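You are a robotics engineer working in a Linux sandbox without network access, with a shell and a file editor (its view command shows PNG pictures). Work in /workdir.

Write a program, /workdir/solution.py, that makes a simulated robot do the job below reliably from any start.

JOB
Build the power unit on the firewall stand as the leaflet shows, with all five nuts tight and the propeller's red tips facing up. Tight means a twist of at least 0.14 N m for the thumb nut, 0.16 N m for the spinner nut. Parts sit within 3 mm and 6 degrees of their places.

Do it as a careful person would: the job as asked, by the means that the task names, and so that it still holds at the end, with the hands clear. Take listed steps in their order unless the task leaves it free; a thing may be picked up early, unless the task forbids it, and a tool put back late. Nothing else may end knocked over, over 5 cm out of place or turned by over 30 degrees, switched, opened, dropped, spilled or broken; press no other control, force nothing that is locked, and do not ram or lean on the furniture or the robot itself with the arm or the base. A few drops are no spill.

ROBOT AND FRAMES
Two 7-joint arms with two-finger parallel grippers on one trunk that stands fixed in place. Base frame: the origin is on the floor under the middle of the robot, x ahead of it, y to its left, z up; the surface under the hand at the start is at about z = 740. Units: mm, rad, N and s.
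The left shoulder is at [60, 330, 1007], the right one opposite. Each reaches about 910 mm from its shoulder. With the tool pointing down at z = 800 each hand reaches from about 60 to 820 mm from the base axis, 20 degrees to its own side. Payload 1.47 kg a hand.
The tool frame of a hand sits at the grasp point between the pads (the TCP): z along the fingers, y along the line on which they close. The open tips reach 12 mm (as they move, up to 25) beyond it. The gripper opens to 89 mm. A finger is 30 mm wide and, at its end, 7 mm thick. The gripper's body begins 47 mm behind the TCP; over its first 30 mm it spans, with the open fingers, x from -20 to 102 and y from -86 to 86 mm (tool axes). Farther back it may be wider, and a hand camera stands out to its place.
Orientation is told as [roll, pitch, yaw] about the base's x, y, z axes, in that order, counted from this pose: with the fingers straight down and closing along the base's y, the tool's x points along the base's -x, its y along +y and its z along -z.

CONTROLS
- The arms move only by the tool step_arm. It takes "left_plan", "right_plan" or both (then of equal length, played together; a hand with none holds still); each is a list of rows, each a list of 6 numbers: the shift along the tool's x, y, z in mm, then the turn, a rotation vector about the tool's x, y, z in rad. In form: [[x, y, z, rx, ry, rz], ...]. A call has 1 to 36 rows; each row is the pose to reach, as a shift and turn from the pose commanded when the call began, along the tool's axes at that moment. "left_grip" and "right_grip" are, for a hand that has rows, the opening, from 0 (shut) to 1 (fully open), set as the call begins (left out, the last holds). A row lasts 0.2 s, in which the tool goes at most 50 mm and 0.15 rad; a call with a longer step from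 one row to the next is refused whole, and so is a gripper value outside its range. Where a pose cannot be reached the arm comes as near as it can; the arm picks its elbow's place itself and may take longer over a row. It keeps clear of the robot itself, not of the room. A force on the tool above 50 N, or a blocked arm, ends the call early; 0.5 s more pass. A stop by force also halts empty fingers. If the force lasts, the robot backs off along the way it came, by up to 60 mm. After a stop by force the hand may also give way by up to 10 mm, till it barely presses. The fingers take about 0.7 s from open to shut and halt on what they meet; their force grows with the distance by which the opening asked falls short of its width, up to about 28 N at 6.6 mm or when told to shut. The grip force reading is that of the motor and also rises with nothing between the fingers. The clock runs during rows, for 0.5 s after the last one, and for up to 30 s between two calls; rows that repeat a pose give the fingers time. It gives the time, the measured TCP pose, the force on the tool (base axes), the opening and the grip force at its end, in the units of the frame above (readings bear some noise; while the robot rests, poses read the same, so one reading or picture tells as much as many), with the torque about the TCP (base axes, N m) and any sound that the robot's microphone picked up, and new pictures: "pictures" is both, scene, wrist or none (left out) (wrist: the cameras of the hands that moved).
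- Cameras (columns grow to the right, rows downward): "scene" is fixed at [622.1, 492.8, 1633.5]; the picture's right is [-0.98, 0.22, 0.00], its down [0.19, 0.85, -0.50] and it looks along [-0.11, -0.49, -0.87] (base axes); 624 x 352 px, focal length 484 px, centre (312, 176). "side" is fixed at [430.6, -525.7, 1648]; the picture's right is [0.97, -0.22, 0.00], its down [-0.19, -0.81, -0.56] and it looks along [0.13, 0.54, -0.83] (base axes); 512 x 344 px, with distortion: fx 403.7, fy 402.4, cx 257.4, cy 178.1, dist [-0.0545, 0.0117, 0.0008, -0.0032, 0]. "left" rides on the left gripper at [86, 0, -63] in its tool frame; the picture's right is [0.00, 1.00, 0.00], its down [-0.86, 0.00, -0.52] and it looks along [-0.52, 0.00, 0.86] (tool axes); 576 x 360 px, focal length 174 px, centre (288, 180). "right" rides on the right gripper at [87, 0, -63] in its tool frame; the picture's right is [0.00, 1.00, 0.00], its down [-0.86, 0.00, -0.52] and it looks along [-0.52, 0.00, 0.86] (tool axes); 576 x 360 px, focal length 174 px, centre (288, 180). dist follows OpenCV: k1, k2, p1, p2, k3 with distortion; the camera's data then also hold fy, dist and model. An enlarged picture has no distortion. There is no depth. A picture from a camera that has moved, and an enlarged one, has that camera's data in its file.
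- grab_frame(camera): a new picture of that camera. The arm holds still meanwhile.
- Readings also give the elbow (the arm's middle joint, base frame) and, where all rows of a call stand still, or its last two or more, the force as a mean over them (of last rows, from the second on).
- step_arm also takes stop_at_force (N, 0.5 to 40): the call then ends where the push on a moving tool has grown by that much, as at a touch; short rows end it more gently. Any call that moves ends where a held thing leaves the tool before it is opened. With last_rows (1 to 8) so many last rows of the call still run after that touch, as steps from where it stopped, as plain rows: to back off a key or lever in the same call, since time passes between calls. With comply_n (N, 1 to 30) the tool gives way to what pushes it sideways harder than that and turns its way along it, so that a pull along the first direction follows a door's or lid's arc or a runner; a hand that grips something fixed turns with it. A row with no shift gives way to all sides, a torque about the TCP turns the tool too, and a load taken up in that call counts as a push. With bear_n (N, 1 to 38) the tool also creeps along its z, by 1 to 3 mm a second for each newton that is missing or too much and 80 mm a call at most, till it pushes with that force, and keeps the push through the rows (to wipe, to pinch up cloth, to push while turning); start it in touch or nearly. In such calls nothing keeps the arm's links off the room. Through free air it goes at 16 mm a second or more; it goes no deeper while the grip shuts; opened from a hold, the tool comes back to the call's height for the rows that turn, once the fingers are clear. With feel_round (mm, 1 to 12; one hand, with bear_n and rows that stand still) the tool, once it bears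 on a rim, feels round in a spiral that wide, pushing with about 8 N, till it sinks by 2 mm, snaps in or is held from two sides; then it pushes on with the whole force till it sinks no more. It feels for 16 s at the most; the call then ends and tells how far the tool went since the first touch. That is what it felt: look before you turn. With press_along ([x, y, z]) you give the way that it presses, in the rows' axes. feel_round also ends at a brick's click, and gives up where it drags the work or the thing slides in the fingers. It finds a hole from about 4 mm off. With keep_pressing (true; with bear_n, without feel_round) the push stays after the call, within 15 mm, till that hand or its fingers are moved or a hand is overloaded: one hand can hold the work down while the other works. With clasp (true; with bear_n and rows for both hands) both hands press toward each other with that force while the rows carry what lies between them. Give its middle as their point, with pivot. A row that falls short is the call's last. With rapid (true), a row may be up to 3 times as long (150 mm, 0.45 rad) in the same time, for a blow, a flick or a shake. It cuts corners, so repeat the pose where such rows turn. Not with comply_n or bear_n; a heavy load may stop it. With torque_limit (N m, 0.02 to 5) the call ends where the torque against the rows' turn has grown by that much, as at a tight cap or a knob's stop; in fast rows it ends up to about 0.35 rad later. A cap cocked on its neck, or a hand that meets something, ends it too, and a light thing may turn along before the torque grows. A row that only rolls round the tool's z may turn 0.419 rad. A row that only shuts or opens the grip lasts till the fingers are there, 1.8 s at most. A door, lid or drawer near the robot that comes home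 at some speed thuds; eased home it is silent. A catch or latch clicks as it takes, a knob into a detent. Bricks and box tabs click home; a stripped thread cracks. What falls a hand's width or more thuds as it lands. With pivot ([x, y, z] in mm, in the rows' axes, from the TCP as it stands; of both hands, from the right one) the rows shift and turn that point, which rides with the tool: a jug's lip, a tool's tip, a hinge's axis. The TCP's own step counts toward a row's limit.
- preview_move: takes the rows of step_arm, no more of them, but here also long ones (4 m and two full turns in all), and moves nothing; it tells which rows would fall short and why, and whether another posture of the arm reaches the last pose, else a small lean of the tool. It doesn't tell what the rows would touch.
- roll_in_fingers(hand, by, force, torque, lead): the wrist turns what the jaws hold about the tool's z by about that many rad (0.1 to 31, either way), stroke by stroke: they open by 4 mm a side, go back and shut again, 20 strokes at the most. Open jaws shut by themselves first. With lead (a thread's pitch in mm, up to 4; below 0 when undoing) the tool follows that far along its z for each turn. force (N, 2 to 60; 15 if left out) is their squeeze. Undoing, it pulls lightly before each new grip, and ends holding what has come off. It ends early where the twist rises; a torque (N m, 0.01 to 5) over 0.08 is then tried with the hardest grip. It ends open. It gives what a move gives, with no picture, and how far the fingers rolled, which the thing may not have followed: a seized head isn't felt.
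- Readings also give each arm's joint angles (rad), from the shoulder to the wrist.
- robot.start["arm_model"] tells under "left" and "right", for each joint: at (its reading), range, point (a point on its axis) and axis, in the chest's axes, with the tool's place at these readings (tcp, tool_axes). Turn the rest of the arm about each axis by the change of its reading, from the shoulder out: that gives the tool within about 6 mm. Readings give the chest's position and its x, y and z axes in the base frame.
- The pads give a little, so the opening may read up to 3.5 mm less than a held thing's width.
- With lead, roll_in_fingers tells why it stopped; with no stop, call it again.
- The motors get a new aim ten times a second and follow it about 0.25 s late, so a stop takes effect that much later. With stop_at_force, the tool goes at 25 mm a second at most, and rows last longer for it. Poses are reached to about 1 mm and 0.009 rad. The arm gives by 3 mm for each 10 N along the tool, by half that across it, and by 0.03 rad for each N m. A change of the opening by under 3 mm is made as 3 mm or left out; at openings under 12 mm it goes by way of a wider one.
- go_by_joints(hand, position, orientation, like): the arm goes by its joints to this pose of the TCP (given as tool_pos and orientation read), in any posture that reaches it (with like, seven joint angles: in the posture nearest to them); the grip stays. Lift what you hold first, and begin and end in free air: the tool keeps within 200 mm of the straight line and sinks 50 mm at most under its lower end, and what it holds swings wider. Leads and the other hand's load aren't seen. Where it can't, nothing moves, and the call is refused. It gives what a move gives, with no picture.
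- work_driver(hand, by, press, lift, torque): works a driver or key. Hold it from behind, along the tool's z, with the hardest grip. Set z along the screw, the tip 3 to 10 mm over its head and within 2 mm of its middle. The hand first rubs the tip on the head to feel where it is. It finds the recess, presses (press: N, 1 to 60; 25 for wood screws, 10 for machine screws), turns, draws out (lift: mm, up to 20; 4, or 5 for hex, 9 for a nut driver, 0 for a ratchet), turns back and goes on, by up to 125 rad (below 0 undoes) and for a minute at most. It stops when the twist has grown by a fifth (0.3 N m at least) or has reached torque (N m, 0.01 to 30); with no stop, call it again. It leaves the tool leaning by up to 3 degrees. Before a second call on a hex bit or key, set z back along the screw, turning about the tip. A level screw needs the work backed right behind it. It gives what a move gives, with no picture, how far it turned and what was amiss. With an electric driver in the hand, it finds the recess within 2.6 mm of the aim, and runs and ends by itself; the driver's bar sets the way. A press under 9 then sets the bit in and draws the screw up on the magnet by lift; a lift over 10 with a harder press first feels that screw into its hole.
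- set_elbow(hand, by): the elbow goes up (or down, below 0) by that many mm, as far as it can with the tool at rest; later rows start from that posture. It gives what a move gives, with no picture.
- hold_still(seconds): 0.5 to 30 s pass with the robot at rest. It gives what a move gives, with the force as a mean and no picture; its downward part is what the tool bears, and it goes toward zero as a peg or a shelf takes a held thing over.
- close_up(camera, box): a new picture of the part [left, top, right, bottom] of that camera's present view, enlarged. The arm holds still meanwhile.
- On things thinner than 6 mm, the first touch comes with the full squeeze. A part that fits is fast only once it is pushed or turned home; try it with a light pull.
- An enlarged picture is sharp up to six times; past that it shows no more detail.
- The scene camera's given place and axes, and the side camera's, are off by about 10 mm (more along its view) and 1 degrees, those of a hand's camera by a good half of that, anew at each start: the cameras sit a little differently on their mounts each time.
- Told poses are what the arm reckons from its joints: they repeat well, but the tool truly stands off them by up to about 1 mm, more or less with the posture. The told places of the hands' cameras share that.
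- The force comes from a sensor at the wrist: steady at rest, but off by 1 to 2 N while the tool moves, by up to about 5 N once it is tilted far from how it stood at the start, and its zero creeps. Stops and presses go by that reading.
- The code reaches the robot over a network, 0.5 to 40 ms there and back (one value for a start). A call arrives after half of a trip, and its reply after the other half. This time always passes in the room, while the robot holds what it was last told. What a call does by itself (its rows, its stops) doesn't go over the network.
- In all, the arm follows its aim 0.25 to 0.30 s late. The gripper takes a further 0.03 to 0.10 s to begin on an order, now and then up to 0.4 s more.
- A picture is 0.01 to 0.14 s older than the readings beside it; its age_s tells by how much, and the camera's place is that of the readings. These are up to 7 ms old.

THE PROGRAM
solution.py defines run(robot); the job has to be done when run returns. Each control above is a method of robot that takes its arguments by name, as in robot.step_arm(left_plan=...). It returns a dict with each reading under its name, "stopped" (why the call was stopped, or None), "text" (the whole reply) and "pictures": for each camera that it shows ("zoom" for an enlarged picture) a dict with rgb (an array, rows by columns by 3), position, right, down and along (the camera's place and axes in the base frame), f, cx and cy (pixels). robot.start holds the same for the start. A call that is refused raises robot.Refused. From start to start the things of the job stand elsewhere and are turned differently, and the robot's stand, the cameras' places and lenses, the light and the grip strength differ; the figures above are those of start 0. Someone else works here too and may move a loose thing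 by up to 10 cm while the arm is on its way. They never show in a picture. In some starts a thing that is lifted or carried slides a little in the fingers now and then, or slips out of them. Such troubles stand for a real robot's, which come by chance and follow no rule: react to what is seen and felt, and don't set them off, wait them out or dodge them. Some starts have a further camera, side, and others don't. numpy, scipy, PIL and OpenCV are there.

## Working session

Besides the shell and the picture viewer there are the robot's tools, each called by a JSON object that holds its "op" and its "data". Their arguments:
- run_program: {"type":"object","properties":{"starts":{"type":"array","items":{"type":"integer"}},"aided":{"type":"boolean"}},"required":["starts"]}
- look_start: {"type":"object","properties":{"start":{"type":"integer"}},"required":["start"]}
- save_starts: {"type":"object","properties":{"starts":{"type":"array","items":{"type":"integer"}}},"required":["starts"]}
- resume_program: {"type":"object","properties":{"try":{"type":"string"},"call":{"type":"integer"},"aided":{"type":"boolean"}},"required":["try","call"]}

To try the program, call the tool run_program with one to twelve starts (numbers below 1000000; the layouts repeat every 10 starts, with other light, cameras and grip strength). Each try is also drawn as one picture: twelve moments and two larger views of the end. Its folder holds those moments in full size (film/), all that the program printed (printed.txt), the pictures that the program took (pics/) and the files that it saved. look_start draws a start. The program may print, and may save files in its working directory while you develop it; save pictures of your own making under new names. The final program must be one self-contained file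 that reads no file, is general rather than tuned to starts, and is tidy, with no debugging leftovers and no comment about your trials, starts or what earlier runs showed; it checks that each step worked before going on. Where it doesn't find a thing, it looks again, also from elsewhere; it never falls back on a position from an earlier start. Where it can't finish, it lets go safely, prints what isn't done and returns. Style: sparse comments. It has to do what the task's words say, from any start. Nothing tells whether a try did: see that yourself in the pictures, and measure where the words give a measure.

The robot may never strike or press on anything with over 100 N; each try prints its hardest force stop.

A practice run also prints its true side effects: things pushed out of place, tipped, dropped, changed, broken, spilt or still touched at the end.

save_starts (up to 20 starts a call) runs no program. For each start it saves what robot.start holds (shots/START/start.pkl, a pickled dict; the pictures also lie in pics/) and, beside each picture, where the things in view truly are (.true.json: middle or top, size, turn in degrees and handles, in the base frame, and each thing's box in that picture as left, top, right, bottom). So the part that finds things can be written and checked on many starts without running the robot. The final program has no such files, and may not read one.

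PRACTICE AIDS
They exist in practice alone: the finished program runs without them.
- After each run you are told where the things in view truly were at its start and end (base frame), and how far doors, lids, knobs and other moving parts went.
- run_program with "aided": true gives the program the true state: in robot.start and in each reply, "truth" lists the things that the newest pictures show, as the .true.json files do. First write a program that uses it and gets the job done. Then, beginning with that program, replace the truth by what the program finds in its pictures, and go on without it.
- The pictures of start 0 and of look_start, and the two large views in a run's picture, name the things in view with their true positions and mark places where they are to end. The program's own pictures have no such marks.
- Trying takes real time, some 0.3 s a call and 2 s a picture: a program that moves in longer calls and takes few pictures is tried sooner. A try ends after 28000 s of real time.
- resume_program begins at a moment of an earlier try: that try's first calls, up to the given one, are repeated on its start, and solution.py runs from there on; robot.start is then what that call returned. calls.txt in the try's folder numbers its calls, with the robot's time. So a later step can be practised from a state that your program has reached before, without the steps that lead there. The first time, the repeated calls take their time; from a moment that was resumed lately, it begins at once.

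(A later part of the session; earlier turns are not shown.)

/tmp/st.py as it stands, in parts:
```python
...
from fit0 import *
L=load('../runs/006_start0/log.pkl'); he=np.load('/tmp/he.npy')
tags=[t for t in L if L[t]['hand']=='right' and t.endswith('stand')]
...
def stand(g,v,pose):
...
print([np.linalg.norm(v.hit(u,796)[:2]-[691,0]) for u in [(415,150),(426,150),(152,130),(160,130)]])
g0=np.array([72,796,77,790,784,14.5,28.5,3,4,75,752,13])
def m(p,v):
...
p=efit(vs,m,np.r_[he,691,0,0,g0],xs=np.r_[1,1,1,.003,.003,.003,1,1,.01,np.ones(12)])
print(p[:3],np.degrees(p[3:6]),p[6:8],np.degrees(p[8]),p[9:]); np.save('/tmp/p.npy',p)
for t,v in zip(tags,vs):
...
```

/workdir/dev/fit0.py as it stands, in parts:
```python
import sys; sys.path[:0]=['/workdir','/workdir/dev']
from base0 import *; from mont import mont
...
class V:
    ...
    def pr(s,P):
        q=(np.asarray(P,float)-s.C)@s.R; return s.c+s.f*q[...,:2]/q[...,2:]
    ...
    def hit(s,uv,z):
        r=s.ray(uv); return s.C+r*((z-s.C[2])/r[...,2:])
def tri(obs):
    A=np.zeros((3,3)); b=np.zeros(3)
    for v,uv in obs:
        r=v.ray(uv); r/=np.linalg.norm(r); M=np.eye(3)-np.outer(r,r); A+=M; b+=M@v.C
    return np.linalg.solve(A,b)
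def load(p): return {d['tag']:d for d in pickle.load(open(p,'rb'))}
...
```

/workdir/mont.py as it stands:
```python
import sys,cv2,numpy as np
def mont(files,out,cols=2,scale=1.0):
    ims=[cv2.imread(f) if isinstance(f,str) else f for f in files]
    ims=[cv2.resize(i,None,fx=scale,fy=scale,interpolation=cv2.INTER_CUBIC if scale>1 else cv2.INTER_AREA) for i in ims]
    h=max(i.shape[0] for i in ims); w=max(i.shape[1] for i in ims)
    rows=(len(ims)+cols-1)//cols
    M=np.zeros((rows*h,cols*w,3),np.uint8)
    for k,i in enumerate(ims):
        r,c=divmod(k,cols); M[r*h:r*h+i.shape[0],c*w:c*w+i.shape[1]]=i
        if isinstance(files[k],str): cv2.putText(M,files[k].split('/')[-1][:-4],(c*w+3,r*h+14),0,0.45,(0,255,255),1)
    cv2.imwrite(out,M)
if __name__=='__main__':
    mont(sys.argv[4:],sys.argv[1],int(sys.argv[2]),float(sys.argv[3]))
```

View /tmp/a.png

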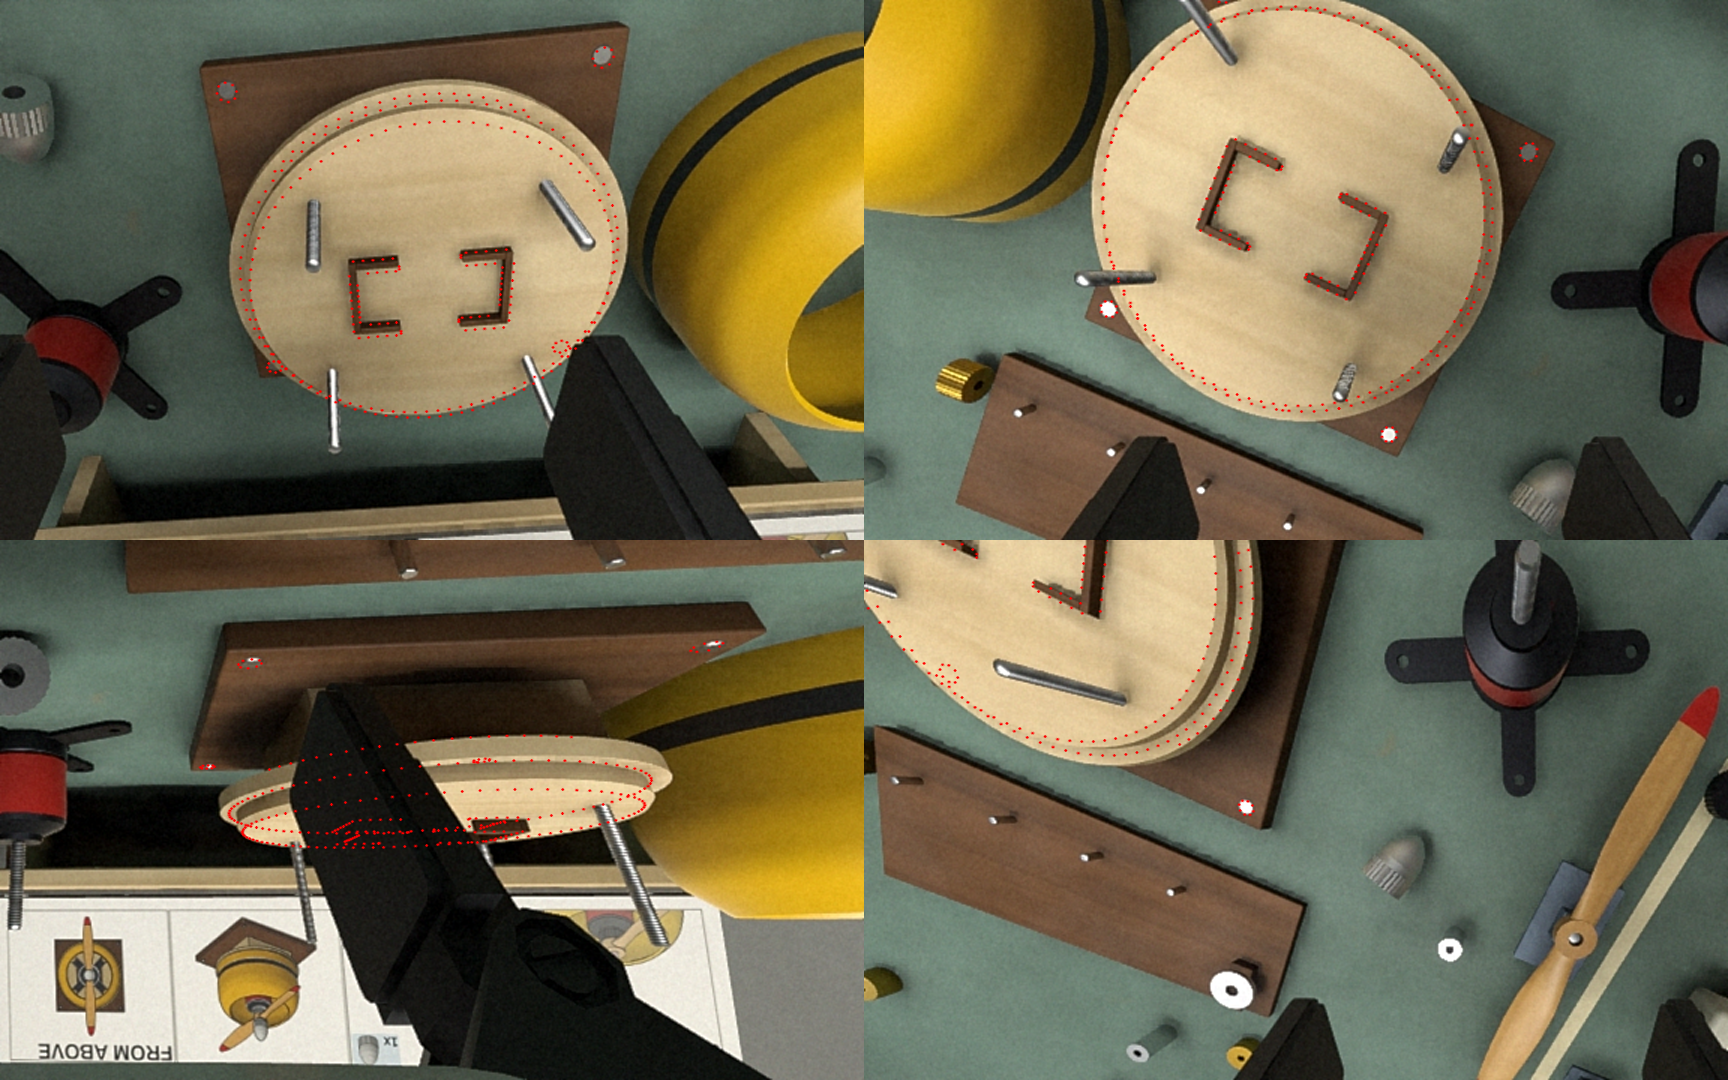

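```bash
cd /workdir/dev; sed -i 's/g0=np.array(\[72,796,77,790,784/g0=np.array([72,797,80,790,783/' /tmp/st.py; sed -i 's/^mont.*/mont([draw(v,m(p,v)[0],1.5) for v in (vs[0],vs[9])],"\/tmp\/a.png",2)/; s/^print(\[.*//' /tmp/st.py; python3 /tmp/st.py | grep -v '^med' | cut -c1-150
cat > /tmp/prof.py <<'E'
import sys; sys.path.insert(0,'/workdir/dev')
from fit0 import *
L=load('../runs/006_start0/log.pkl'); he=np.load('/tmp/p.npy')[:6]
def sect(tag,c,z0,z1,half,s,hh=he,grid=10):
    v=V(L[tag],hh); c=np.array(c,float); d=c-v.C[:2]; d/=np.linalg.norm(d); e=np.array([d[1],-d[0]])
    w,z=np.meshgrid(np.arange(-half,half,1/s),np.arange(z1,z0,-1/s))
    P=np.dstack([c[0]+w*e[0],c[1]+w*e[1],z]); uv=v.pr(P).astype(np.float32)
    im=cv2.remap(v.d['rgb'][...,::-1],uv[...,0],uv[...,1],2); im=(255*(im/255)**0.7).astype(np.uint8)
    for zz in range(int(np.ceil(z0/grid)*grid),z1,grid):
        y=int((z1-zz)*s); im[y:y+1,::3]=(0,255,255); cv2.putText(im,str(zz),(0,y),0,.4,(0,255,255))
    for ww in range(-(half//grid)*grid,half,grid):
        x=int((ww+half)*s); im[::3,x:x+1]=(0,255,255); cv2.putText(im,str(ww),(x,10),0,.35,(0,255,255))
    return im
if __name__=='__main__':
    mont([sect('c0_motor',(747.5,-180),735,840,80,5),sect('l1_cowl',(697,182),735,840,90,4.4,np.zeros(6)),sect('c0_stand',(691,0),735,845,100,4),sect('c0_hub',(630,-275),735,785,40,10,grid=5)],'/tmp/b.png',2)
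E
python3 /tmp/prof.py
```

```text
[ 1.69  7.17 -1.01] [-0.12  0.27  0.02] [691.23  -0.  ] 0.0039004883999894965 [ 72.02 797.3   81.17 789.28 782.99  14.58  28.61   2.86   4.74  75.24 7
a0_stand [-0.63 -0.04 -1.13] 0.09452571436030967 cam-tool [ 0.71 -0.11 -0.23]
a1_stand [ 0.23 -0.87  0.32] 0.04774630572659321 cam-tool [ 0.52 -0.21  0.  ]
a2_stand [0.12 0.04 0.07] 0.12049385956078025 cam-tool [ 0.78 -0.12  0.3 ]
a3_stand [ 0.   -0.31 -0.35] 0.06421986983767952 cam-tool [ 0.87 -0.26  0.1 ]
a4_stand [-0.12  0.02  0.09] 0.15725986890309288 cam-tool [ 0.63 -0.46  0.53]
a5_stand [ 0.17 -0.08  0.45] 0.11298869539900772 cam-tool [ 0.82 -0.41  0.66]
a6_stand [-0.27 -0.22  0.6 ] 0.11488035182578511 cam-tool [ 0.96 -0.56 -0.1 ]
b0_stand [-0.08  0.1  -0.16] 0.08239910712259184 cam-tool [ 0.99 -0.32 -0.05]
b1_stand [-0.18  0.17 -0.71] 0.21863018950292928 cam-tool [ 1.29 -0.22 -0.15]
b2_stand [ 0.34  0.22 -0.56] -0.005560409087172815 cam-tool [ 1.06 -0.68  0.31]
b3_stand [ 0.04  0.23 -0.25] -0.0327679294611258 cam-tool [ 1.09 -0.6   0.07]
b4_stand [ 0.71  0.1  -0.34] 0.3531757722863674 cam-tool [ 1.25 -0.4  -0.08]
c0_stand [-1.93 -0.08  0.65] -0.19342801414632252 cam-tool [ 0.94 -0.52 -0.06]
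c1_stand [-3.58 -2.67  0.16] 0.07107862592742326 cam-tool [ 1.05 -0.58 -0.13]
c2_stand [-0.47 -0.75  0.36] 0.007034651673091551 cam-tool [ 0.7  -0.96 -0.25]
```

View /tmp/b.png

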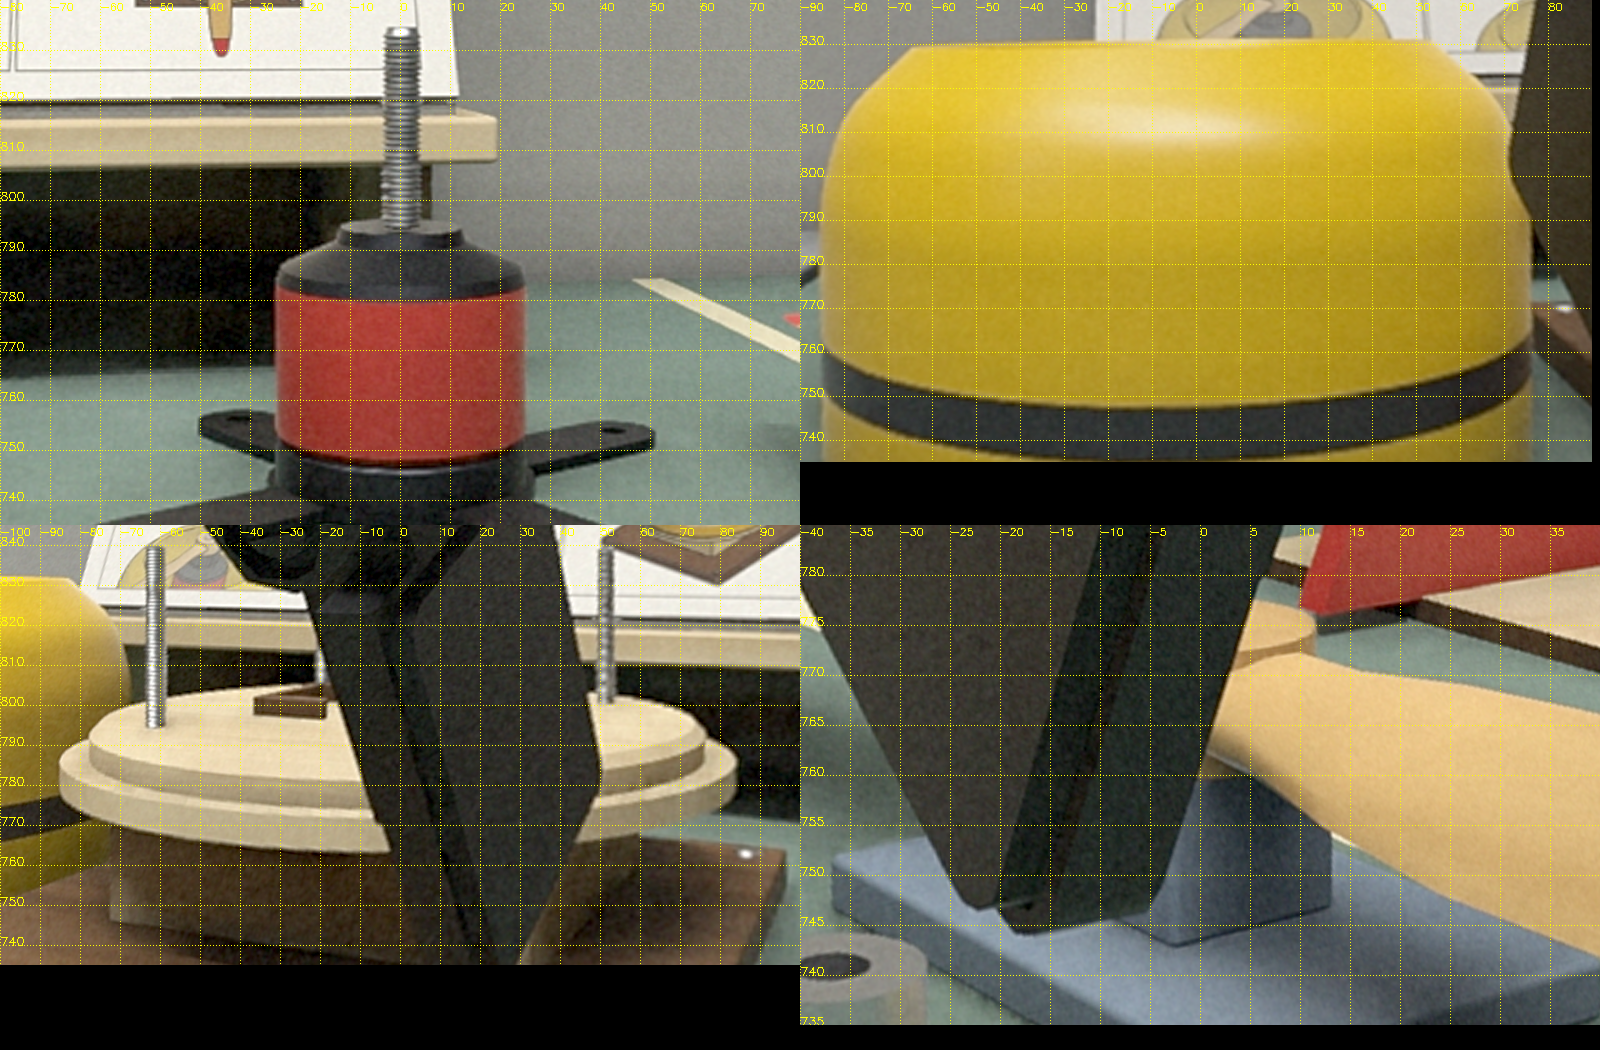

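```bash
cd /workdir/dev; cat > p1_core.py <<'E'
"""Builds the power unit on the firewall stand. Lengths in mm, angles in rad, base frame."""
import itertools

import cv2
import numpy as np
from scipy.spatial.transform import Rotation

TABLE = 740.0
UP = np.array([0.0, 0.0, 1.0])
STRAIGHT_DOWN = np.diag([-1.0, 1.0, -1.0])

# Heights on the stand.
PLATE_Z, LIP_Z, WALL_Z, STUD_Z, MOTOR_Z, NUT_Z = 752.0, 788.0, 796.0, 836.0, 821.0, 825.0
DRIVER_Z, PROP_Z, WASHER_Z, SPINNER_Z, SHAFT_Z = 874.0, 884.0, 896.0, 900.0, 914.0
STUD_CIRCLE = 60.0


class Failed(Exception):
    """A step did not work out."""


# ---------------------------------------------------------------- geometry

def rot(vector):
    return Rotation.from_rotvec(vector).as_matrix()


def rotvec(matrix):
    return Rotation.from_matrix(matrix).as_rotvec()


def rot_z(angle):
    c, s = np.cos(angle), np.sin(angle)
    return np.array([[c, -s, 0.0], [s, c, 0.0], [0.0, 0.0, 1.0]])


def rot_y(angle):
    c, s = np.cos(angle), np.sin(angle)
    return np.array([[c, 0.0, s], [0.0, 1.0, 0.0], [-s, 0.0, c]])


def tool_axes(yaw, lean):
    """Fingers down, closing line level; a positive lean raises the camera's side."""
    return rot_z(yaw) @ rot_y(lean) @ STRAIGHT_DOWN


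def wrap(angle, period=2 * np.pi):
    return (angle + period / 2) % period - period / 2


def heading(angle):
    return np.array([np.cos(angle), np.sin(angle), 0.0])


def bearing(vector):
    return np.arctan2(vector[1], vector[0])


def unit(vector):
    return vector / np.linalg.norm(vector, axis=-1, keepdims=True)


def at_height(point, z):
    return np.array([point[0], point[1], z], float)


def apart(a, b):
    return np.hypot(a[0] - b[0], a[1] - b[1])


# ---------------------------------------------------------------- pictures and edge fitting

class View:
    """A picture and its camera; mount is the camera's shift and turn from where it is told to be."""

    def __init__(self, picture, mount):
        self.rgb = np.asarray(picture["rgb"])
        self.image = cv2.GaussianBlur(self.rgb.astype(np.float32), (0, 0), 0.8)
        self.size = np.array(self.rgb.shape[1::-1])
        self.f = picture["f"]
        self.centre = np.array([picture["cx"], picture["cy"]]) - 0.5
        self.told_eye = np.array(picture["position"], float)
        axes = np.column_stack([picture[k] for k in ("right", "down", "along")])
        self.told_axes = Rotation.from_matrix(axes).as_matrix()
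        self.remount(mount)

    def remount(self, mount):
        self.eye = self.told_eye + self.told_axes @ mount[:3]
        self.axes = self.told_axes @ rot(mount[3:6])

    def project(self, points):
        q = (np.asarray(points, float) - self.eye) @ self.axes
        return self.centre + self.f * q[..., :2] / np.maximum(q[..., 2:], 1.0)

    def on_level(self, pixels, z):
        pixels = (np.asarray(pixels, float) - self.centre) / self.f
        ray = np.concatenate([pixels, np.ones_like(pixels[..., :1])], -1) @ self.axes.T
        return self.eye + ray * (z - self.eye[2]) / ray[..., 2:]

    def scale(self, point):
        return self.f / max((point - self.eye) @ self.axes[:, 2], 1.0)

    def inside(self, pixels, margin=4):
        return np.all((pixels > margin) & (pixels < self.size - 1 - margin), axis=-1)

    def sample(self, pixels):
        grid = np.asarray(pixels, np.float32)
        flat = grid.reshape(1, -1, 2) if grid.ndim < 3 else grid
        values = cv2.remap(self.image, flat[..., 0], flat[..., 1], cv2.INTER_LINEAR,
                           borderMode=cv2.BORDER_REPLICATE)
        return values.reshape(grid.shape[:-1] + (3,))

    def colours(self, points):
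        return self.sample(self.project(points))

    def plan(self, centre, half, step):
        """The level through centre as seen from above: its colours, points and what is in view."""
        ticks = np.arange(-half, half + step / 2, step)
        points = np.stack(np.broadcast_arrays(ticks[:, None], ticks[None, :], 0.0), -1) + centre
        pixels = self.project(points)
        return self.sample(pixels), points, self.inside(pixels, 1)


def arc(centre, radius, count, middle=0.0, half=np.pi):
    """Outline samples as rows of point and tangent; the inside lies left of the tangent."""
    a = middle + half * (2 * (np.arange(count) + 0.5) / count - 1)
    c, s = np.cos(a), np.sin(a)
    return np.column_stack([centre + radius * np.column_stack([c, s, 0 * a]), -s, c, 0 * a])


def line(start, end, count):
    start, end = np.asarray(start, float), np.asarray(end, float)
    t = (np.arange(count)[:, None] + 0.5) / count
    return np.hstack([start + t * (end - start), np.tile(unit(end - start), (count, 1))])


def flipped(outline):
    return outline * [1, 1, 1, -1, -1, -1]


def placed(outline, origin, axes):
    return np.hstack([outline[:, :3] @ axes.T + origin, outline[:, 3:] @ axes.T])


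def outline_pixels(view, outline):
    """Where an outline lies in a picture: pixels, tangents and outward normals."""
    pixels = view.project(outline[:, :3])
    along = view.project(outline[:, :3] + 0.1 * outline[:, 3:]) - pixels
    along /= np.linalg.norm(along, axis=1, keepdims=True) + 1e-9
    return pixels, along, np.column_stack([-along[:, 1], along[:, 0]])


def find_edges(view, outline, reach, contrast=None):
    """The edge next to each sample. contrast: colour weights that grow from outside to inside."""
    pixels, along, normal = outline_pixels(view, outline)
    steps = np.arange(-reach - 1, reach + 1.01, 0.5)
    grid = pixels[:, None] + normal[:, None] * steps[:, None]
    profile = sum(view.sample(grid + k * along[:, None]) for k in (-1.5, 0.0, 1.5)) / 3
    slope = profile[:, :-2] - profile[:, 2:]
    slope = np.linalg.norm(slope, axis=2) if contrast is None else np.maximum(slope @ contrast, 0)
    middle, steps = slope[:, 1:-1], steps[2:-2]
    peak = (middle >= slope[:, 2:]) & (middle > slope[:, :-2])
    best = np.argmax(peak * np.sqrt(middle) * np.exp(-0.5 * (steps / reach) ** 2), axis=1)
    rows = np.arange(len(pixels))
    a, b, c = (slope[rows, best + k] for k in range(3))
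    offset = steps[best] + 0.5 * np.clip(0.5 * (a - c) / (a - 2 * b + c - 1e-9), -1, 1)
    good = peak[rows, best] & (b > 2.5) & view.inside(pixels)
    return pixels + normal * offset[:, None], normal, good * np.minimum(b / 8, 1.0)


def fit_outline(views, model, start, spread, reaches=(6, 4, 2.5, 2), contrast=None):
    """Fits model(parameters, view) to the pictures' edges; spread is how far each parameter may be off.

    Gives the parameters and the share of the samples in view that lie on an edge.
    """
    start, spread = np.array(start, float), np.array(spread, float)
    x = np.zeros(len(start))
    for reach in reaches:
        edges = [find_edges(v, model(start + x * spread, v), reach, contrast) for v in views]
        found, normal, trust = (np.concatenate(part) for part in zip(*edges))

        def misfit(x):
            pixels = [v.project(model(start + x * spread, v)[:, :3]) for v in views]
            return np.sum((np.concatenate(pixels) - found) * normal, axis=1)

        miss = misfit(x)
        slopes = np.column_stack([(misfit(x + 0.01 * e) - miss) / 0.01 for e in np.eye(len(x))])
        step = np.zeros(len(x))
        for width in reach * np.array([1.0, 0.6, 0.4, 0.25, 0.25, 0.25]):
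            weight = trust / (1 + ((miss + slopes @ step) / width) ** 2) ** 2
            weighted = slopes.T * weight
            step = np.linalg.solve(weighted @ slopes + np.eye(len(x)), -weighted @ miss - x)
        x = x + step
    on_edge = (np.abs(misfit(x)) < 0.9) & (trust > 0)
    in_view = sum(v.inside(v.project(model(start + x * spread, v)[:, :3])).sum() for v in views)
    return start + x * spread, on_edge.sum() / max(in_view, 1)
E
cat > p2_hand.py <<'E'


# ---------------------------------------------------------------- the hands

FULL_OPEN = 89.0


def tip_depth(opening):
    """How far the fingertips stand out beyond the TCP."""
    return np.sqrt(55.0 ** 2 - (opening / 2 - 9.0) ** 2) - 30.0


class Hand:
    def __init__(self, robot, name):
        self.robot, self.name = robot, name
        self.side = 1 if name == "left" else -1
        self.shoulder = robot.start["chest position"] + np.array([60.0, 330.0 * self.side, 0.0])
        self.mount = np.zeros(6)
        self.yaw = 0.0
        self.read(robot.start)
        self.lens = View(robot.start["pictures"][name], self.mount)
        self.lens_place = self.axes.T @ (self.lens.told_eye - self.tcp)
        self.lens_axes = self.axes.T @ self.lens.told_axes

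    def read(self, reply):
        self.reply = reply
        self.tcp = np.array(self.reading("tool_pos"), float)
        self.axes = Rotation.from_euler("xyz", self.reading("orientation")).as_matrix() @ STRAIGHT_DOWN
        self.yaw += wrap(bearing(self.axes[:, 1]) - np.pi / 2 - self.yaw)
        self.lean = np.arctan2(self.axes[2, 0], -self.axes[2, 2])
        self.opening = self.reading("opening")
        self.force = np.array(self.reply.get(self.name + "_mean force", self.reading("force")), float)
        self.stopped = reply["stopped"]

    def reading(self, what):
        return self.reply[f"{self.name}_{what}"]

    def outward(self, point):
        """The yaw at which the camera is on the far side of point and the wrist's roll is centred."""
        return bearing(point - self.shoulder) + self.side * np.pi

    def slack(self, tcp, axes):
        """How far the arm is from being stretched."""
        to_shoulder = self.shoulder - tcp + 246.7 * axes[:, 2]
        along = to_shoulder @ axes[:, 2]
        across = np.sqrt(max(to_shoulder @ to_shoulder - along ** 2, 0.0))
        return 643.0 - np.hypot(along, across - 76.0)

    def rows(self, poses):
        return [[float(x) for x in np.r_[self.axes.T @ (p - self.tcp), rotvec(self.axes.T @ r)]]
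                for p, r in poses]

    def play(self, poses, opening=None, **options):
        options[self.name + "_plan"] = self.rows(poses)
        if opening is not None:
            options[self.name + "_grip"] = float(np.clip(opening / FULL_OPEN, 0, 1))
        self.read(self.robot.step_arm(**options))

    def move(self, tcp, yaw=None, lean=None, opening=None, pace=42.0, rest=0, **options):
        """Goes along a straight line, with yaw and lean changing evenly."""
        goal = np.r_[tcp, self.yaw if yaw is None else yaw, self.lean if lean is None else lean]
        while True:
            now = np.r_[self.tcp, self.yaw, self.lean]
            way = goal - now
            count = int(np.ceil(max(np.linalg.norm(way[:3]) / pace, np.linalg.norm(way[3:]) / 0.135, 1)))
            stops = [now + way * (i + 1) / count for i in range(min(count, 20))]
            stops += stops[-1:] * rest * (count <= 20)
            self.play([(s[:3], tool_axes(*s[3:])) for s in stops], opening, **options)
            if count <= 20 or self.stopped or np.linalg.norm(self.tcp - stops[-1][:3]) > 15:
                return

    def shift(self, by, opening=None, pace=42.0, rest=0, **options):
        count = int(np.ceil(max(np.linalg.norm(by) / pace, 1)))
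        poses = [(self.tcp + np.asarray(by) * (i + 1) / count, self.axes) for i in range(count)]
        self.play(poses + poses[-1:] * rest, opening, **options)

    def grip(self, opening):
        self.play([(self.tcp, self.axes)], opening)

    def look(self, point=None, width=None):
        """A picture from the hand's camera, enlarged so that its height spans width around point."""
        if point is None:
            return View(self.robot.grab_frame(camera=self.name)["pictures"][self.name], self.mount)
        lens = self.lens
        lens.told_eye = self.tcp + self.axes @ self.lens_place
        lens.told_axes = self.axes @ self.lens_axes
        lens.remount(self.mount)
        half = lens.size / 2 / np.clip(lens.size[1] / (width * lens.scale(point)), 1.02, 6.0)
        middle = np.clip(lens.project(point), half, lens.size - half)
        box = [float(x) for x in np.r_[middle - half, middle + half]]
        return View(self.robot.close_up(camera=self.name, box=box)["pictures"]["zoom"], self.mount)
E
cat > p3_stand.py <<'E'


# ---------------------------------------------------------------- seeing the stand

BRIGHTER = np.array([0.7, 0.7, 0.1])


def tint(colours):
    """Log ratios red to green and blue to green."""
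    logs = np.log(colours + 6.0)
    return logs[..., 0] - logs[..., 1], logs[..., 2] - logs[..., 1]


def disc(radius, half):
    ticks = np.arange(-half, half + 1)
    return np.clip(radius + 0.5 - np.hypot(ticks[:, None], ticks), 0, 1).astype(np.float32)


def spread_over(image, kernel):
    return cv2.filter2D(image.astype(np.float32), -1, kernel / kernel.sum(), borderType=cv2.BORDER_CONSTANT)


def stand_outline(pose, view, bare=True):
    """The firewall's two rims and, while it is bare, its brackets. pose: x, y, lift, yaw."""
    axes = rot_z(pose[3])
    eye = (view.eye - pose[:3]) @ axes
    lip = arc(LIP_Z * UP, 81.0, 120)
    lip[:, 2] -= 6.0 * (lip[:, :2] @ eye[:2] > 81.0 ** 2)
    parts = [lip, arc(WALL_Z * UP, 72.0, 90)]
    corners = np.array([[17.5, 12], [17.5, 31.5], [-17.5, 31.5], [-17.5, 12], [-14.5, 12],
                        [-14.5, 28.5], [14.5, 28.5], [14.5, 12], [17.5, 12]])
    for sign in (1, -1) * bare:
        for a, b in zip(sign * corners[:-1], sign * corners[1:]):
            facing = (b[1] - a[1]) * (eye[0] - a[0]) > (b[0] - a[0]) * (eye[1] - a[1])
            z = WALL_Z + (0.0 if facing else 5.0)
            parts.append(flipped(line([*a, z], [*b, z], int(apart(a, b) / 2))))
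    return placed(np.vstack(parts), pose[:3], axes)


def spot_stand(view, near, within):
    """The pose of the bare stand, from the pale disc and its dark brackets, or None."""
    colours, points, seen = view.plan(at_height(near, LIP_Z + 3), within + 100, 2.0)
    red, blue = tint(colours)
    pale = seen & (red > 0.03) & (blue < -0.17) & (blue > -0.75) & (red < -0.75 * blue)
    score = spread_over(pale, disc(40, 48)) - 0.6 * spread_over(pale, disc(48, 48) - disc(42, 48))
    if score.max() < 0.5:
        return None
    centre = points[np.unravel_index(np.argmax(score), score.shape)]
    best = None
    for yaw in np.radians(np.arange(-90, 90, 3)):
        body = np.vstack([line([x * 16, y * 13, 0], [x * 16, y * 30, 0], 5) for x in (1, -1) for y in (1, -1)]
                         + [line([-16, y * 30, 0], [16, y * 30, 0], 9) for y in (1, -1)])[:, :3] @ rot_z(yaw).T
        shifts = np.array([[x, y, 0] for x in np.arange(-9, 9.1, 1.5) for y in np.arange(-9, 9.1, 1.5)])
        shade = view.colours(at_height(centre, WALL_Z + 3) + shifts[:, None] + body).mean(axis=(1, 2))
        if best is None or shade.min() < best[0]:
            best = shade.min(), np.r_[centre[:2] + shifts[np.argmin(shade), :2], 0.0, yaw]
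    reach = 2.0 * view.scale(centre)
    pose, share = fit_outline([view], stand_outline, best[1], [5, 5, 8, 0.05],
                              (max(reach, 3), 3, 2.5, 2, 2), BRIGHTER)
    return pose if share > 0.45 else None


def calibrate(views, poses):
    """The camera's mount and the stand's pose that explain several pictures at once."""
    outlines = [stand_outline(pose, view) for view, pose in zip(views, poses)]
    pixels = [view.project(outline[::9, :3]) for view, outline in zip(views, outlines)]
    spread = np.array([6, 6, 6, 0.012, 0.012, 0.012, 30, 30, 0.2, 0.1])

    def model(x, view):
        view.remount(x[:6])
        return stand_outline(x[6:], view)

    def misfit(x):
        return np.concatenate([(v.project(model(x, v)[::9, :3]) - p).ravel() for v, p in zip(views, pixels)])

    x = np.r_[np.zeros(6), np.median(poses, axis=0) * [1, 1, 0, 1]]
    for _ in range(3):
        miss = misfit(x)
        slopes = np.column_stack([(misfit(x + 0.01 * spread * e) - miss) / 0.01 for e in np.eye(10)])
        x = x - spread * np.linalg.solve(slopes.T @ slopes + 25 * np.eye(10), slopes.T @ miss)
    x[8] = 0.0
    x, share = fit_outline(views, model, x, spread * np.r_[np.ones(8), 0.01, 1], (4, 3, 2, 2), BRIGHTER)
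    return x[:6], x[6:], share
E
cat > off.py <<'E'
import sys,pickle,glob,json,os; sys.path[:0]=['/workdir','/workdir/dev']
from mont import mont
for f in sorted(glob.glob('/workdir/dev/p[0-9]_*.py')): exec(compile(open(f).read(),f,'exec'))
np.set_printoptions(precision=2,suppress=True,linewidth=170)
def load(p): return {d['tag']:d for d in pickle.load(open(p,'rb'))}
def draw(v,P,k=1,col=(0,0,255),im=None,r=12):
    if im is None: im=cv2.resize(v.rgb[...,::-1],None,fx=k,fy=k,interpolation=2)
    for u in v.project(np.asarray(P)[...,:3].reshape(-1,3)):
        if np.all(abs(u)<2000): cv2.circle(im,tuple(np.round(((u+.5)*k-.5)*16).astype(int)),r,col,-1,cv2.LINE_AA,4)
    return im
def truth(s):
    th={}
    for f in glob.glob(f'/workdir/shots/{s%10}/pics/*.true.json'):
        for t in json.load(open(f))['things']: th[(t['name'],tuple(t['centre']))]=t
    return list(th.values())
E
python3 - <<'E'
from off import *
import time
L=load('../runs/006_start0/log.pkl')
tags=[t for t in L if L[t]['hand']=='right' and t.endswith('stand') and t[0] in 'ab']
vs=[View(L[t],np.zeros(6)) for t in tags]; t0=time.time()
ps=[spot_stand(v,[680,10],40) for v in vs]; print(time.time()-t0)
for t,p in zip(tags,ps): print(t,p)
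vs,ps=zip(*[(v,p) for v,p in zip(vs,ps) if p is not None])
m,st,sh=calibrate(vs,ps); print(m[:3],np.degrees(m[3:]),st,sh,time.time()-t0)
for i in range(20):
    s=pickle.load(open(f'../shots/{i}/start.pkl','rb'))
    print(i,[spot_stand(View(s['pictures'][c],np.zeros(6)),[680,-50],250) for c in ('left','right','scene')])
E
```

```text
0.688420295715332
a0_stand [684.31  -2.4   -4.8   -0.  ]
a1_stand [685.62   2.03  -3.39  -0.  ]
a2_stand [689.36   6.31  -3.31  -0.  ]
a3_stand [694.49   5.41  -3.41  -0.  ]
a4_stand [697.63   1.57  -2.63  -0.  ]
a5_stand [697.17  -3.65  -2.2   -0.  ]
a6_stand None
b0_stand [696.62   5.54  -0.67  -0.  ]
b1_stand [696.5    6.16  -1.27  -0.  ]
b2_stand None
b3_stand None
b4_stand None
[ 1.47  5.78 -0.21] [-0.28  0.4  -0.21] [691.35   0.12   0.     0.  ] 0.7737867787542988 1.0929529666900635
0 [array([693.16,   5.24,   5.97,   0.99]), array([684.51,  -4.62,  -1.92,  -0.  ]), array([694.51,  -6.49,   2.2 ,  -0.01])]
1 [None, array([690.86, -48.84,   0.21,  -0.01]), array([670.23, -34.54,  -3.32,   0.02])]
2 [None, array([737.87,  -1.73,  -3.23,  -0.  ]), array([740.08,  15.83,  -0.68,  -0.01])]
3 [None, array([690.25, -53.59,  -4.29,  -0.03]), array([684.8 , -58.17,  -4.32,   0.01])]
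4 [None, array([688.64, -53.97,  -3.06,   0.01]), array([676.44, -59.99,  -8.9 ,   0.  ])]
5 [None, array([689.75, -50.03,   3.25,   0.  ]), array([702.54, -15.87,   2.86,  -0.  ])]
6 [None, array([738.41,  -4.09,  -3.26,   0.  ]), array([741.45,   9.25,   5.99,  -0.  ])]
7 [None, array([686.34, -53.49,   2.83,  -0.  ]), array([676.93, -61.01,  -4.38,   0.01])]
8 [array([682.24, -50.59,   7.86,  -0.58]), array([685.77, -53.71,   8.42,   0.  ]), array([706.51, -56.74,   0.01,  -0.01])]
9 [None, array([ 677.68, -156.72,    4.97,   -0.  ]), array([ 699.64, -161.79,   -5.86,   -0.01])]
10 [array([689.46,  -1.62,   5.53,   1.49]), array([686.01,   2.21,   6.39,   0.02]), array([692.54,   7.82,  -0.8 ,  -0.01])]
11 [array([693.7 , -50.6 ,  -0.99,  -0.58]), array([688.09, -41.43,  -6.26,  -0.01]), array([701.33, -63.11,   5.61,  -0.  ])]
12 [None, array([735.28,   6.46,   4.03,  -0.16]), None]
13 [array([684.  , -54.15,   0.67,   1.48]), None, array([687.19, -47.94,   1.62,  -0.01])]
14 [None, array([690.52, -54.67,  -0.68,   0.  ]), array([699.92, -58.86,  -3.45,   0.  ])]
15 [None, array([690.38, -56.57,  -0.37,   0.02]), array([674.78, -53.12,  -2.41,  -0.  ])]
16 [None, array([742.5 ,   0.76,   7.3 ,   0.02]), array([739.87,   4.27,  -3.83,   0.01])]
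17 [array([693.37, -37.94,  -5.88,  -0.01]), array([683.73, -45.71,   4.96,  -0.  ]), array([696.11, -26.98,  12.47,  -0.01])]
18 [None, array([691.14, -57.61,   1.38,   0.2 ]), array([698.49, -48.62,  -8.75,   0.  ])]
19 [None, array([ 692.7 , -153.55,   11.16,    0.08]), array([ 697.06, -178.89,   -6.96,   -0.  ])]
```

```bash
cd /workdir/dev; python3 - <<'E'
from fit0 import *
he=np.load('/tmp/p.npy')[:6]
def J(n):
    import json
    d=json.load(open(f'../runs/002_start0/pics/{n}.json')); d['rgb']=cv2.imread(f'../runs/002_start0/pics/{n}.png'); return V(d)
z1,z2,z3,z4=J('001_zoom'),J('002_zoom'),J('003_zoom'),J('004_zoom')
k=lambda x,y,ox=0,oy=0:((x-ox)/1.5,(y-oy)/1.5)
print('top -y',tri([(z1,k(55,24)),(z4,k(1662,733,936,528))]))
print('bottom -y',tri([(z1,k(506,355)),(z4,k(1218,1046,936,528))]))
print('bottom +y',tri([(z2,k(1383,510,936)),(z3,k(20,958,0,528))]))
print('wall',z1.hit(k(284,100),740),z1.hit(k(280,200),740))
L=load('../runs/006_start0/log.pkl'); W={t:V(L[t],he) for t in L}
def plan(tag,c,half,s,grid=10,hh=None):
    v=W[tag]; a,b=np.meshgrid(np.arange(half[1],-half[1],-1/s),np.arange(half[0],-half[0],-1/s))
    uv=v.pr(np.dstack([c[0]+b,c[1]+a,0*a+c[2]])).astype(np.float32)
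    im=cv2.remap(v.d['rgb'][...,::-1],uv[...,0],uv[...,1],2); im=(255*(im/255)**0.7).astype(np.uint8)
    for x in range(-(half[0]//grid)*grid,half[0],grid):
        y=int((half[0]-x)*s); im[y:y+1,::4]=(0,255,255); cv2.putText(im,str(x),(0,y),0,.35,(0,255,255))
    for x in range(-(half[1]//grid)*grid,half[1],grid):
        y=int((half[1]-x)*s); im[::4,y:y+1]=(0,255,255); cv2.putText(im,str(x),(y,10),0,.35,(0,255,255))
    return im
mont([plan('b4_peg',(525,0,749),(65,130),3.2,20),plan('b2_prop',(630,-275,770),(150,60),2.6,20).transpose(1,0,2).copy(),plan('b4_washer',(501,-96,757),(25,40),9,5),plan('b3_motor',(747,-180,745),(80,100),4,20),plan('c2_hub',(630,-275,775),(30,45),8,5),plan('l0_esc',(534,211,753),(40,50),6,10)],'/tmp/a.png',2)
E
```

```text
top -y [ 951.36 -212.67 1102.32]
bottom -y [ 828.39 -205.97  839.38]
bottom +y [834.93 206.11 828.12]
wall [ 998.27 -567.33  740.  ] [ 999.5  -466.53  740.  ]
```

View /tmp/a.png

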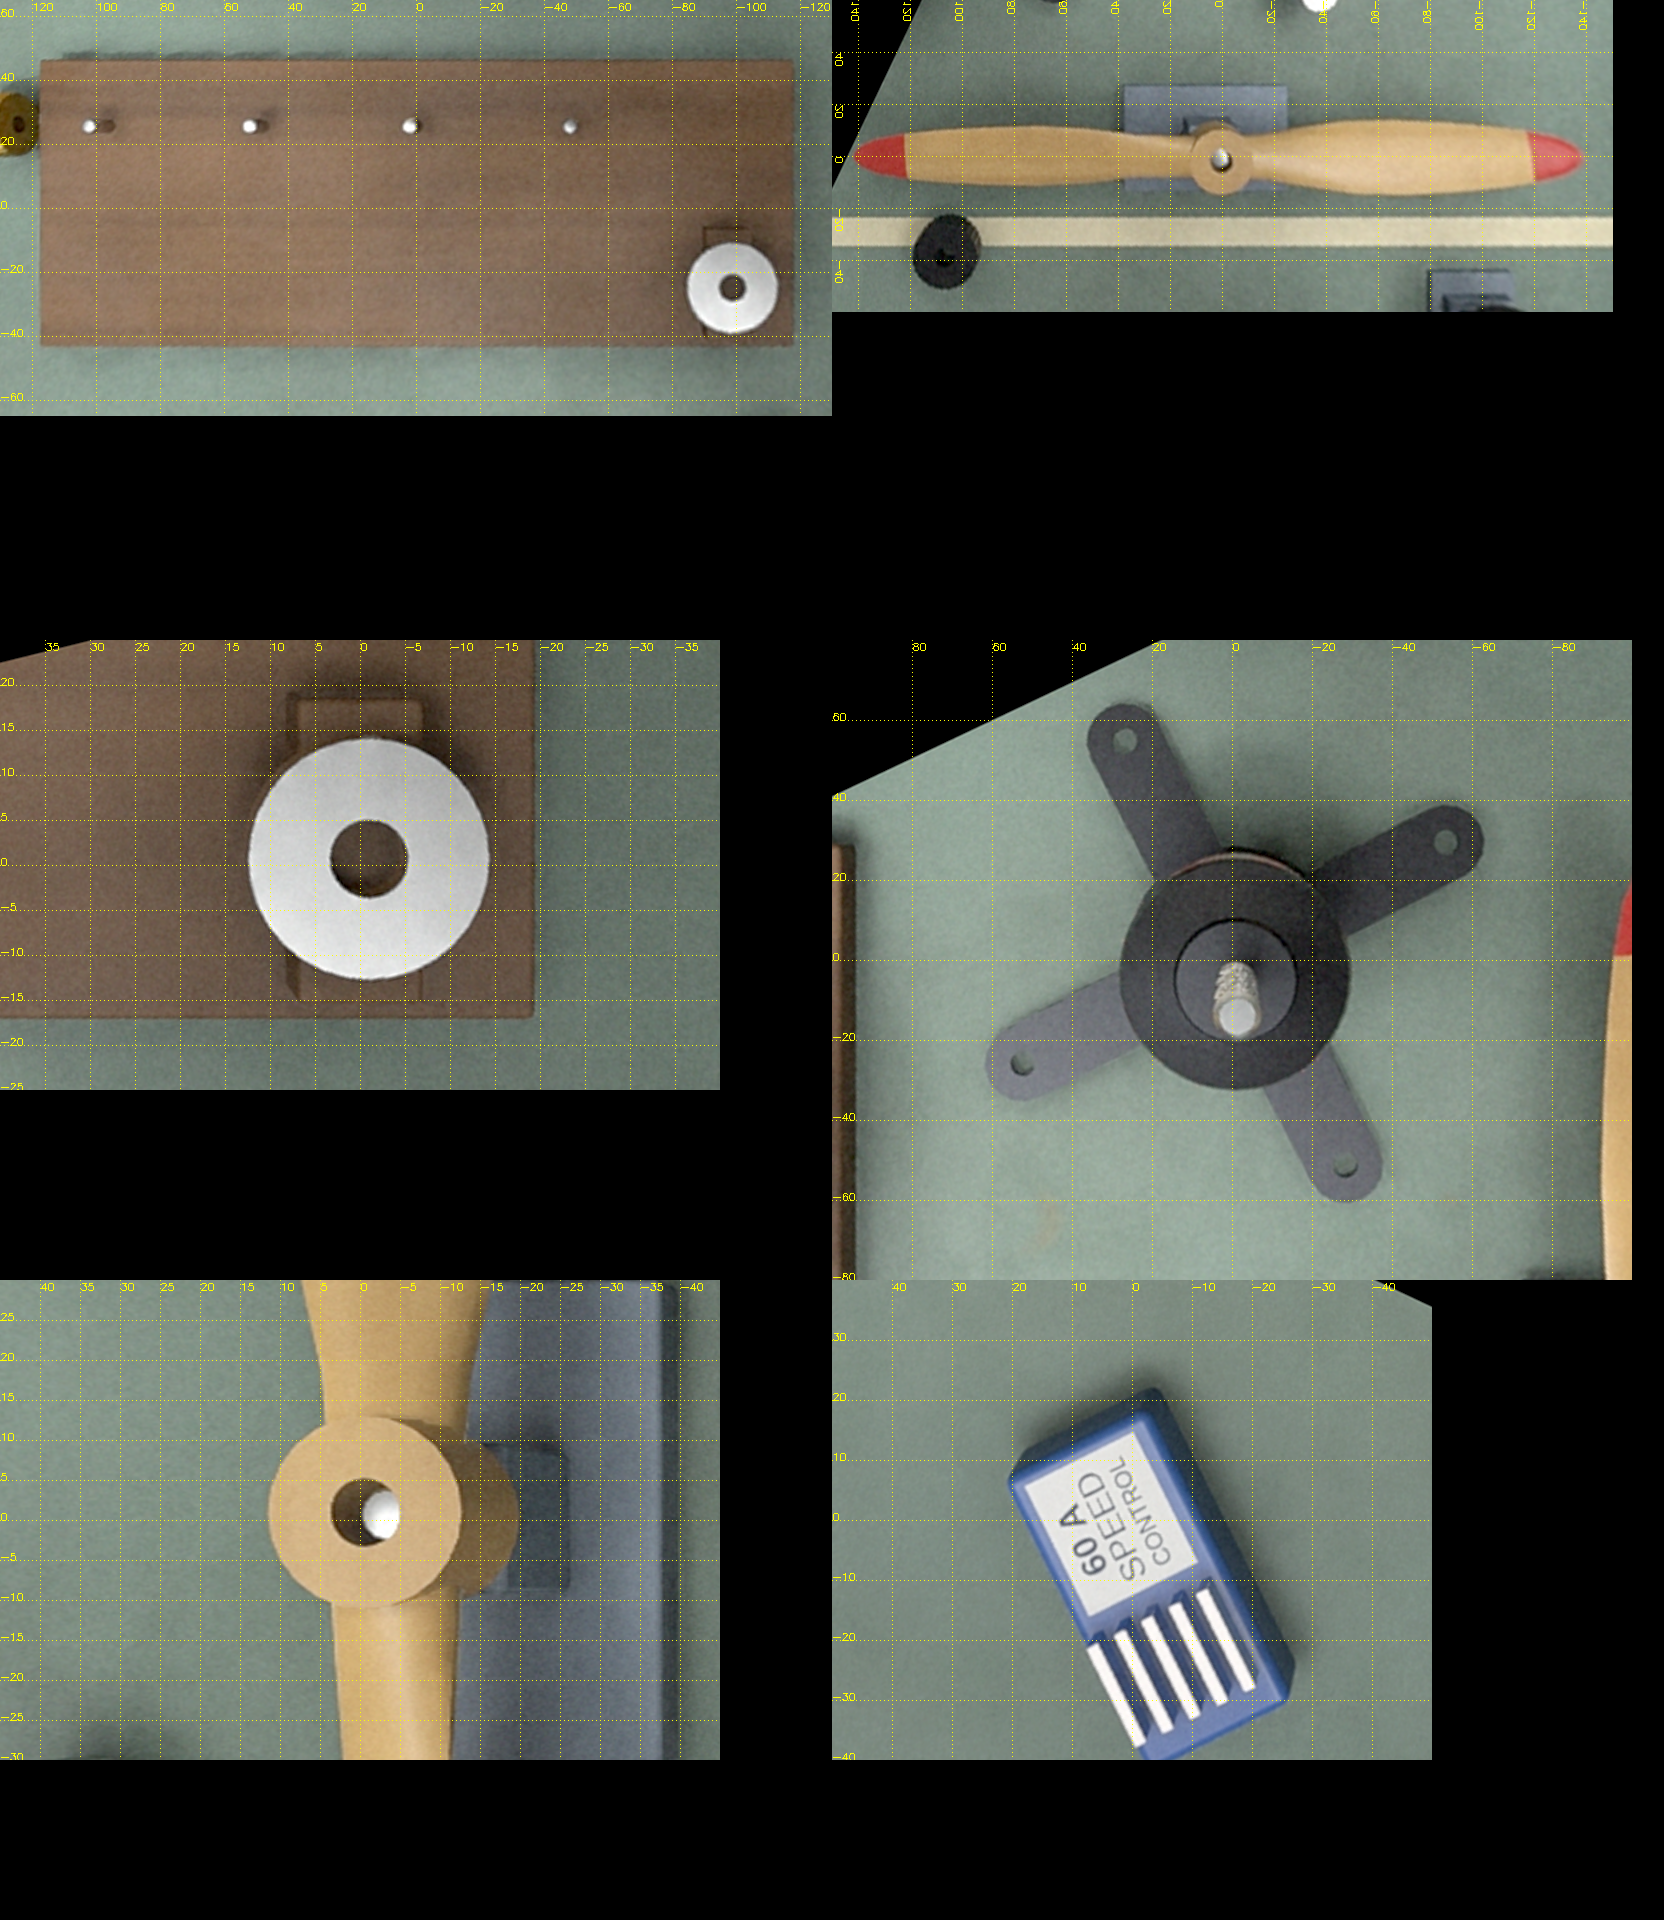

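```bash
cd /workdir/dev; python3 - <<'E'
from off import *
L=load('../runs/006_start0/log.pkl'); he=np.load('/tmp/p.npy')[:6]
W={t:View(L[t],he) for t in L}
def mdl(c):
    o=[line([125,-222,820],[125,222,820],40),line([125,-222,808],[125,222,808],40),line([135,-210,822],[135,210,822],0+1)]
    for y in (-210,210): o+=[line([135,y,822],[261,y,1095],30),line([135,y,740],[135,y,810],10)]
    o+=[line([-440,330,740],[300,330,740],40),line([-440,330,740],[-440,-500,740],40)]
    return np.vstack(o)[:,:3]+[c[0],c[1],0]
ims=[draw(W[t],mdl([690,0]),1) for t in ('c0_w','b3_w','l1_w')]
for i,c in enumerate([(690,0),(690,-50),(740,0),(690,-50),(690,-50),(690,-50),(740,0),(690,-50),(690,-50),(690,-150)]):
    if i==0: continue
    s=pickle.load(open(f'../shots/{i}/start.pkl','rb')); v=View(s['pictures']['scene'],np.zeros(6)); p=spot_stand(v,c,60)
    ims.append(draw(v,mdl(p),1)[:,24:600])
mont(ims,'/tmp/a.png',3)
E
```

```text
(no output)
```

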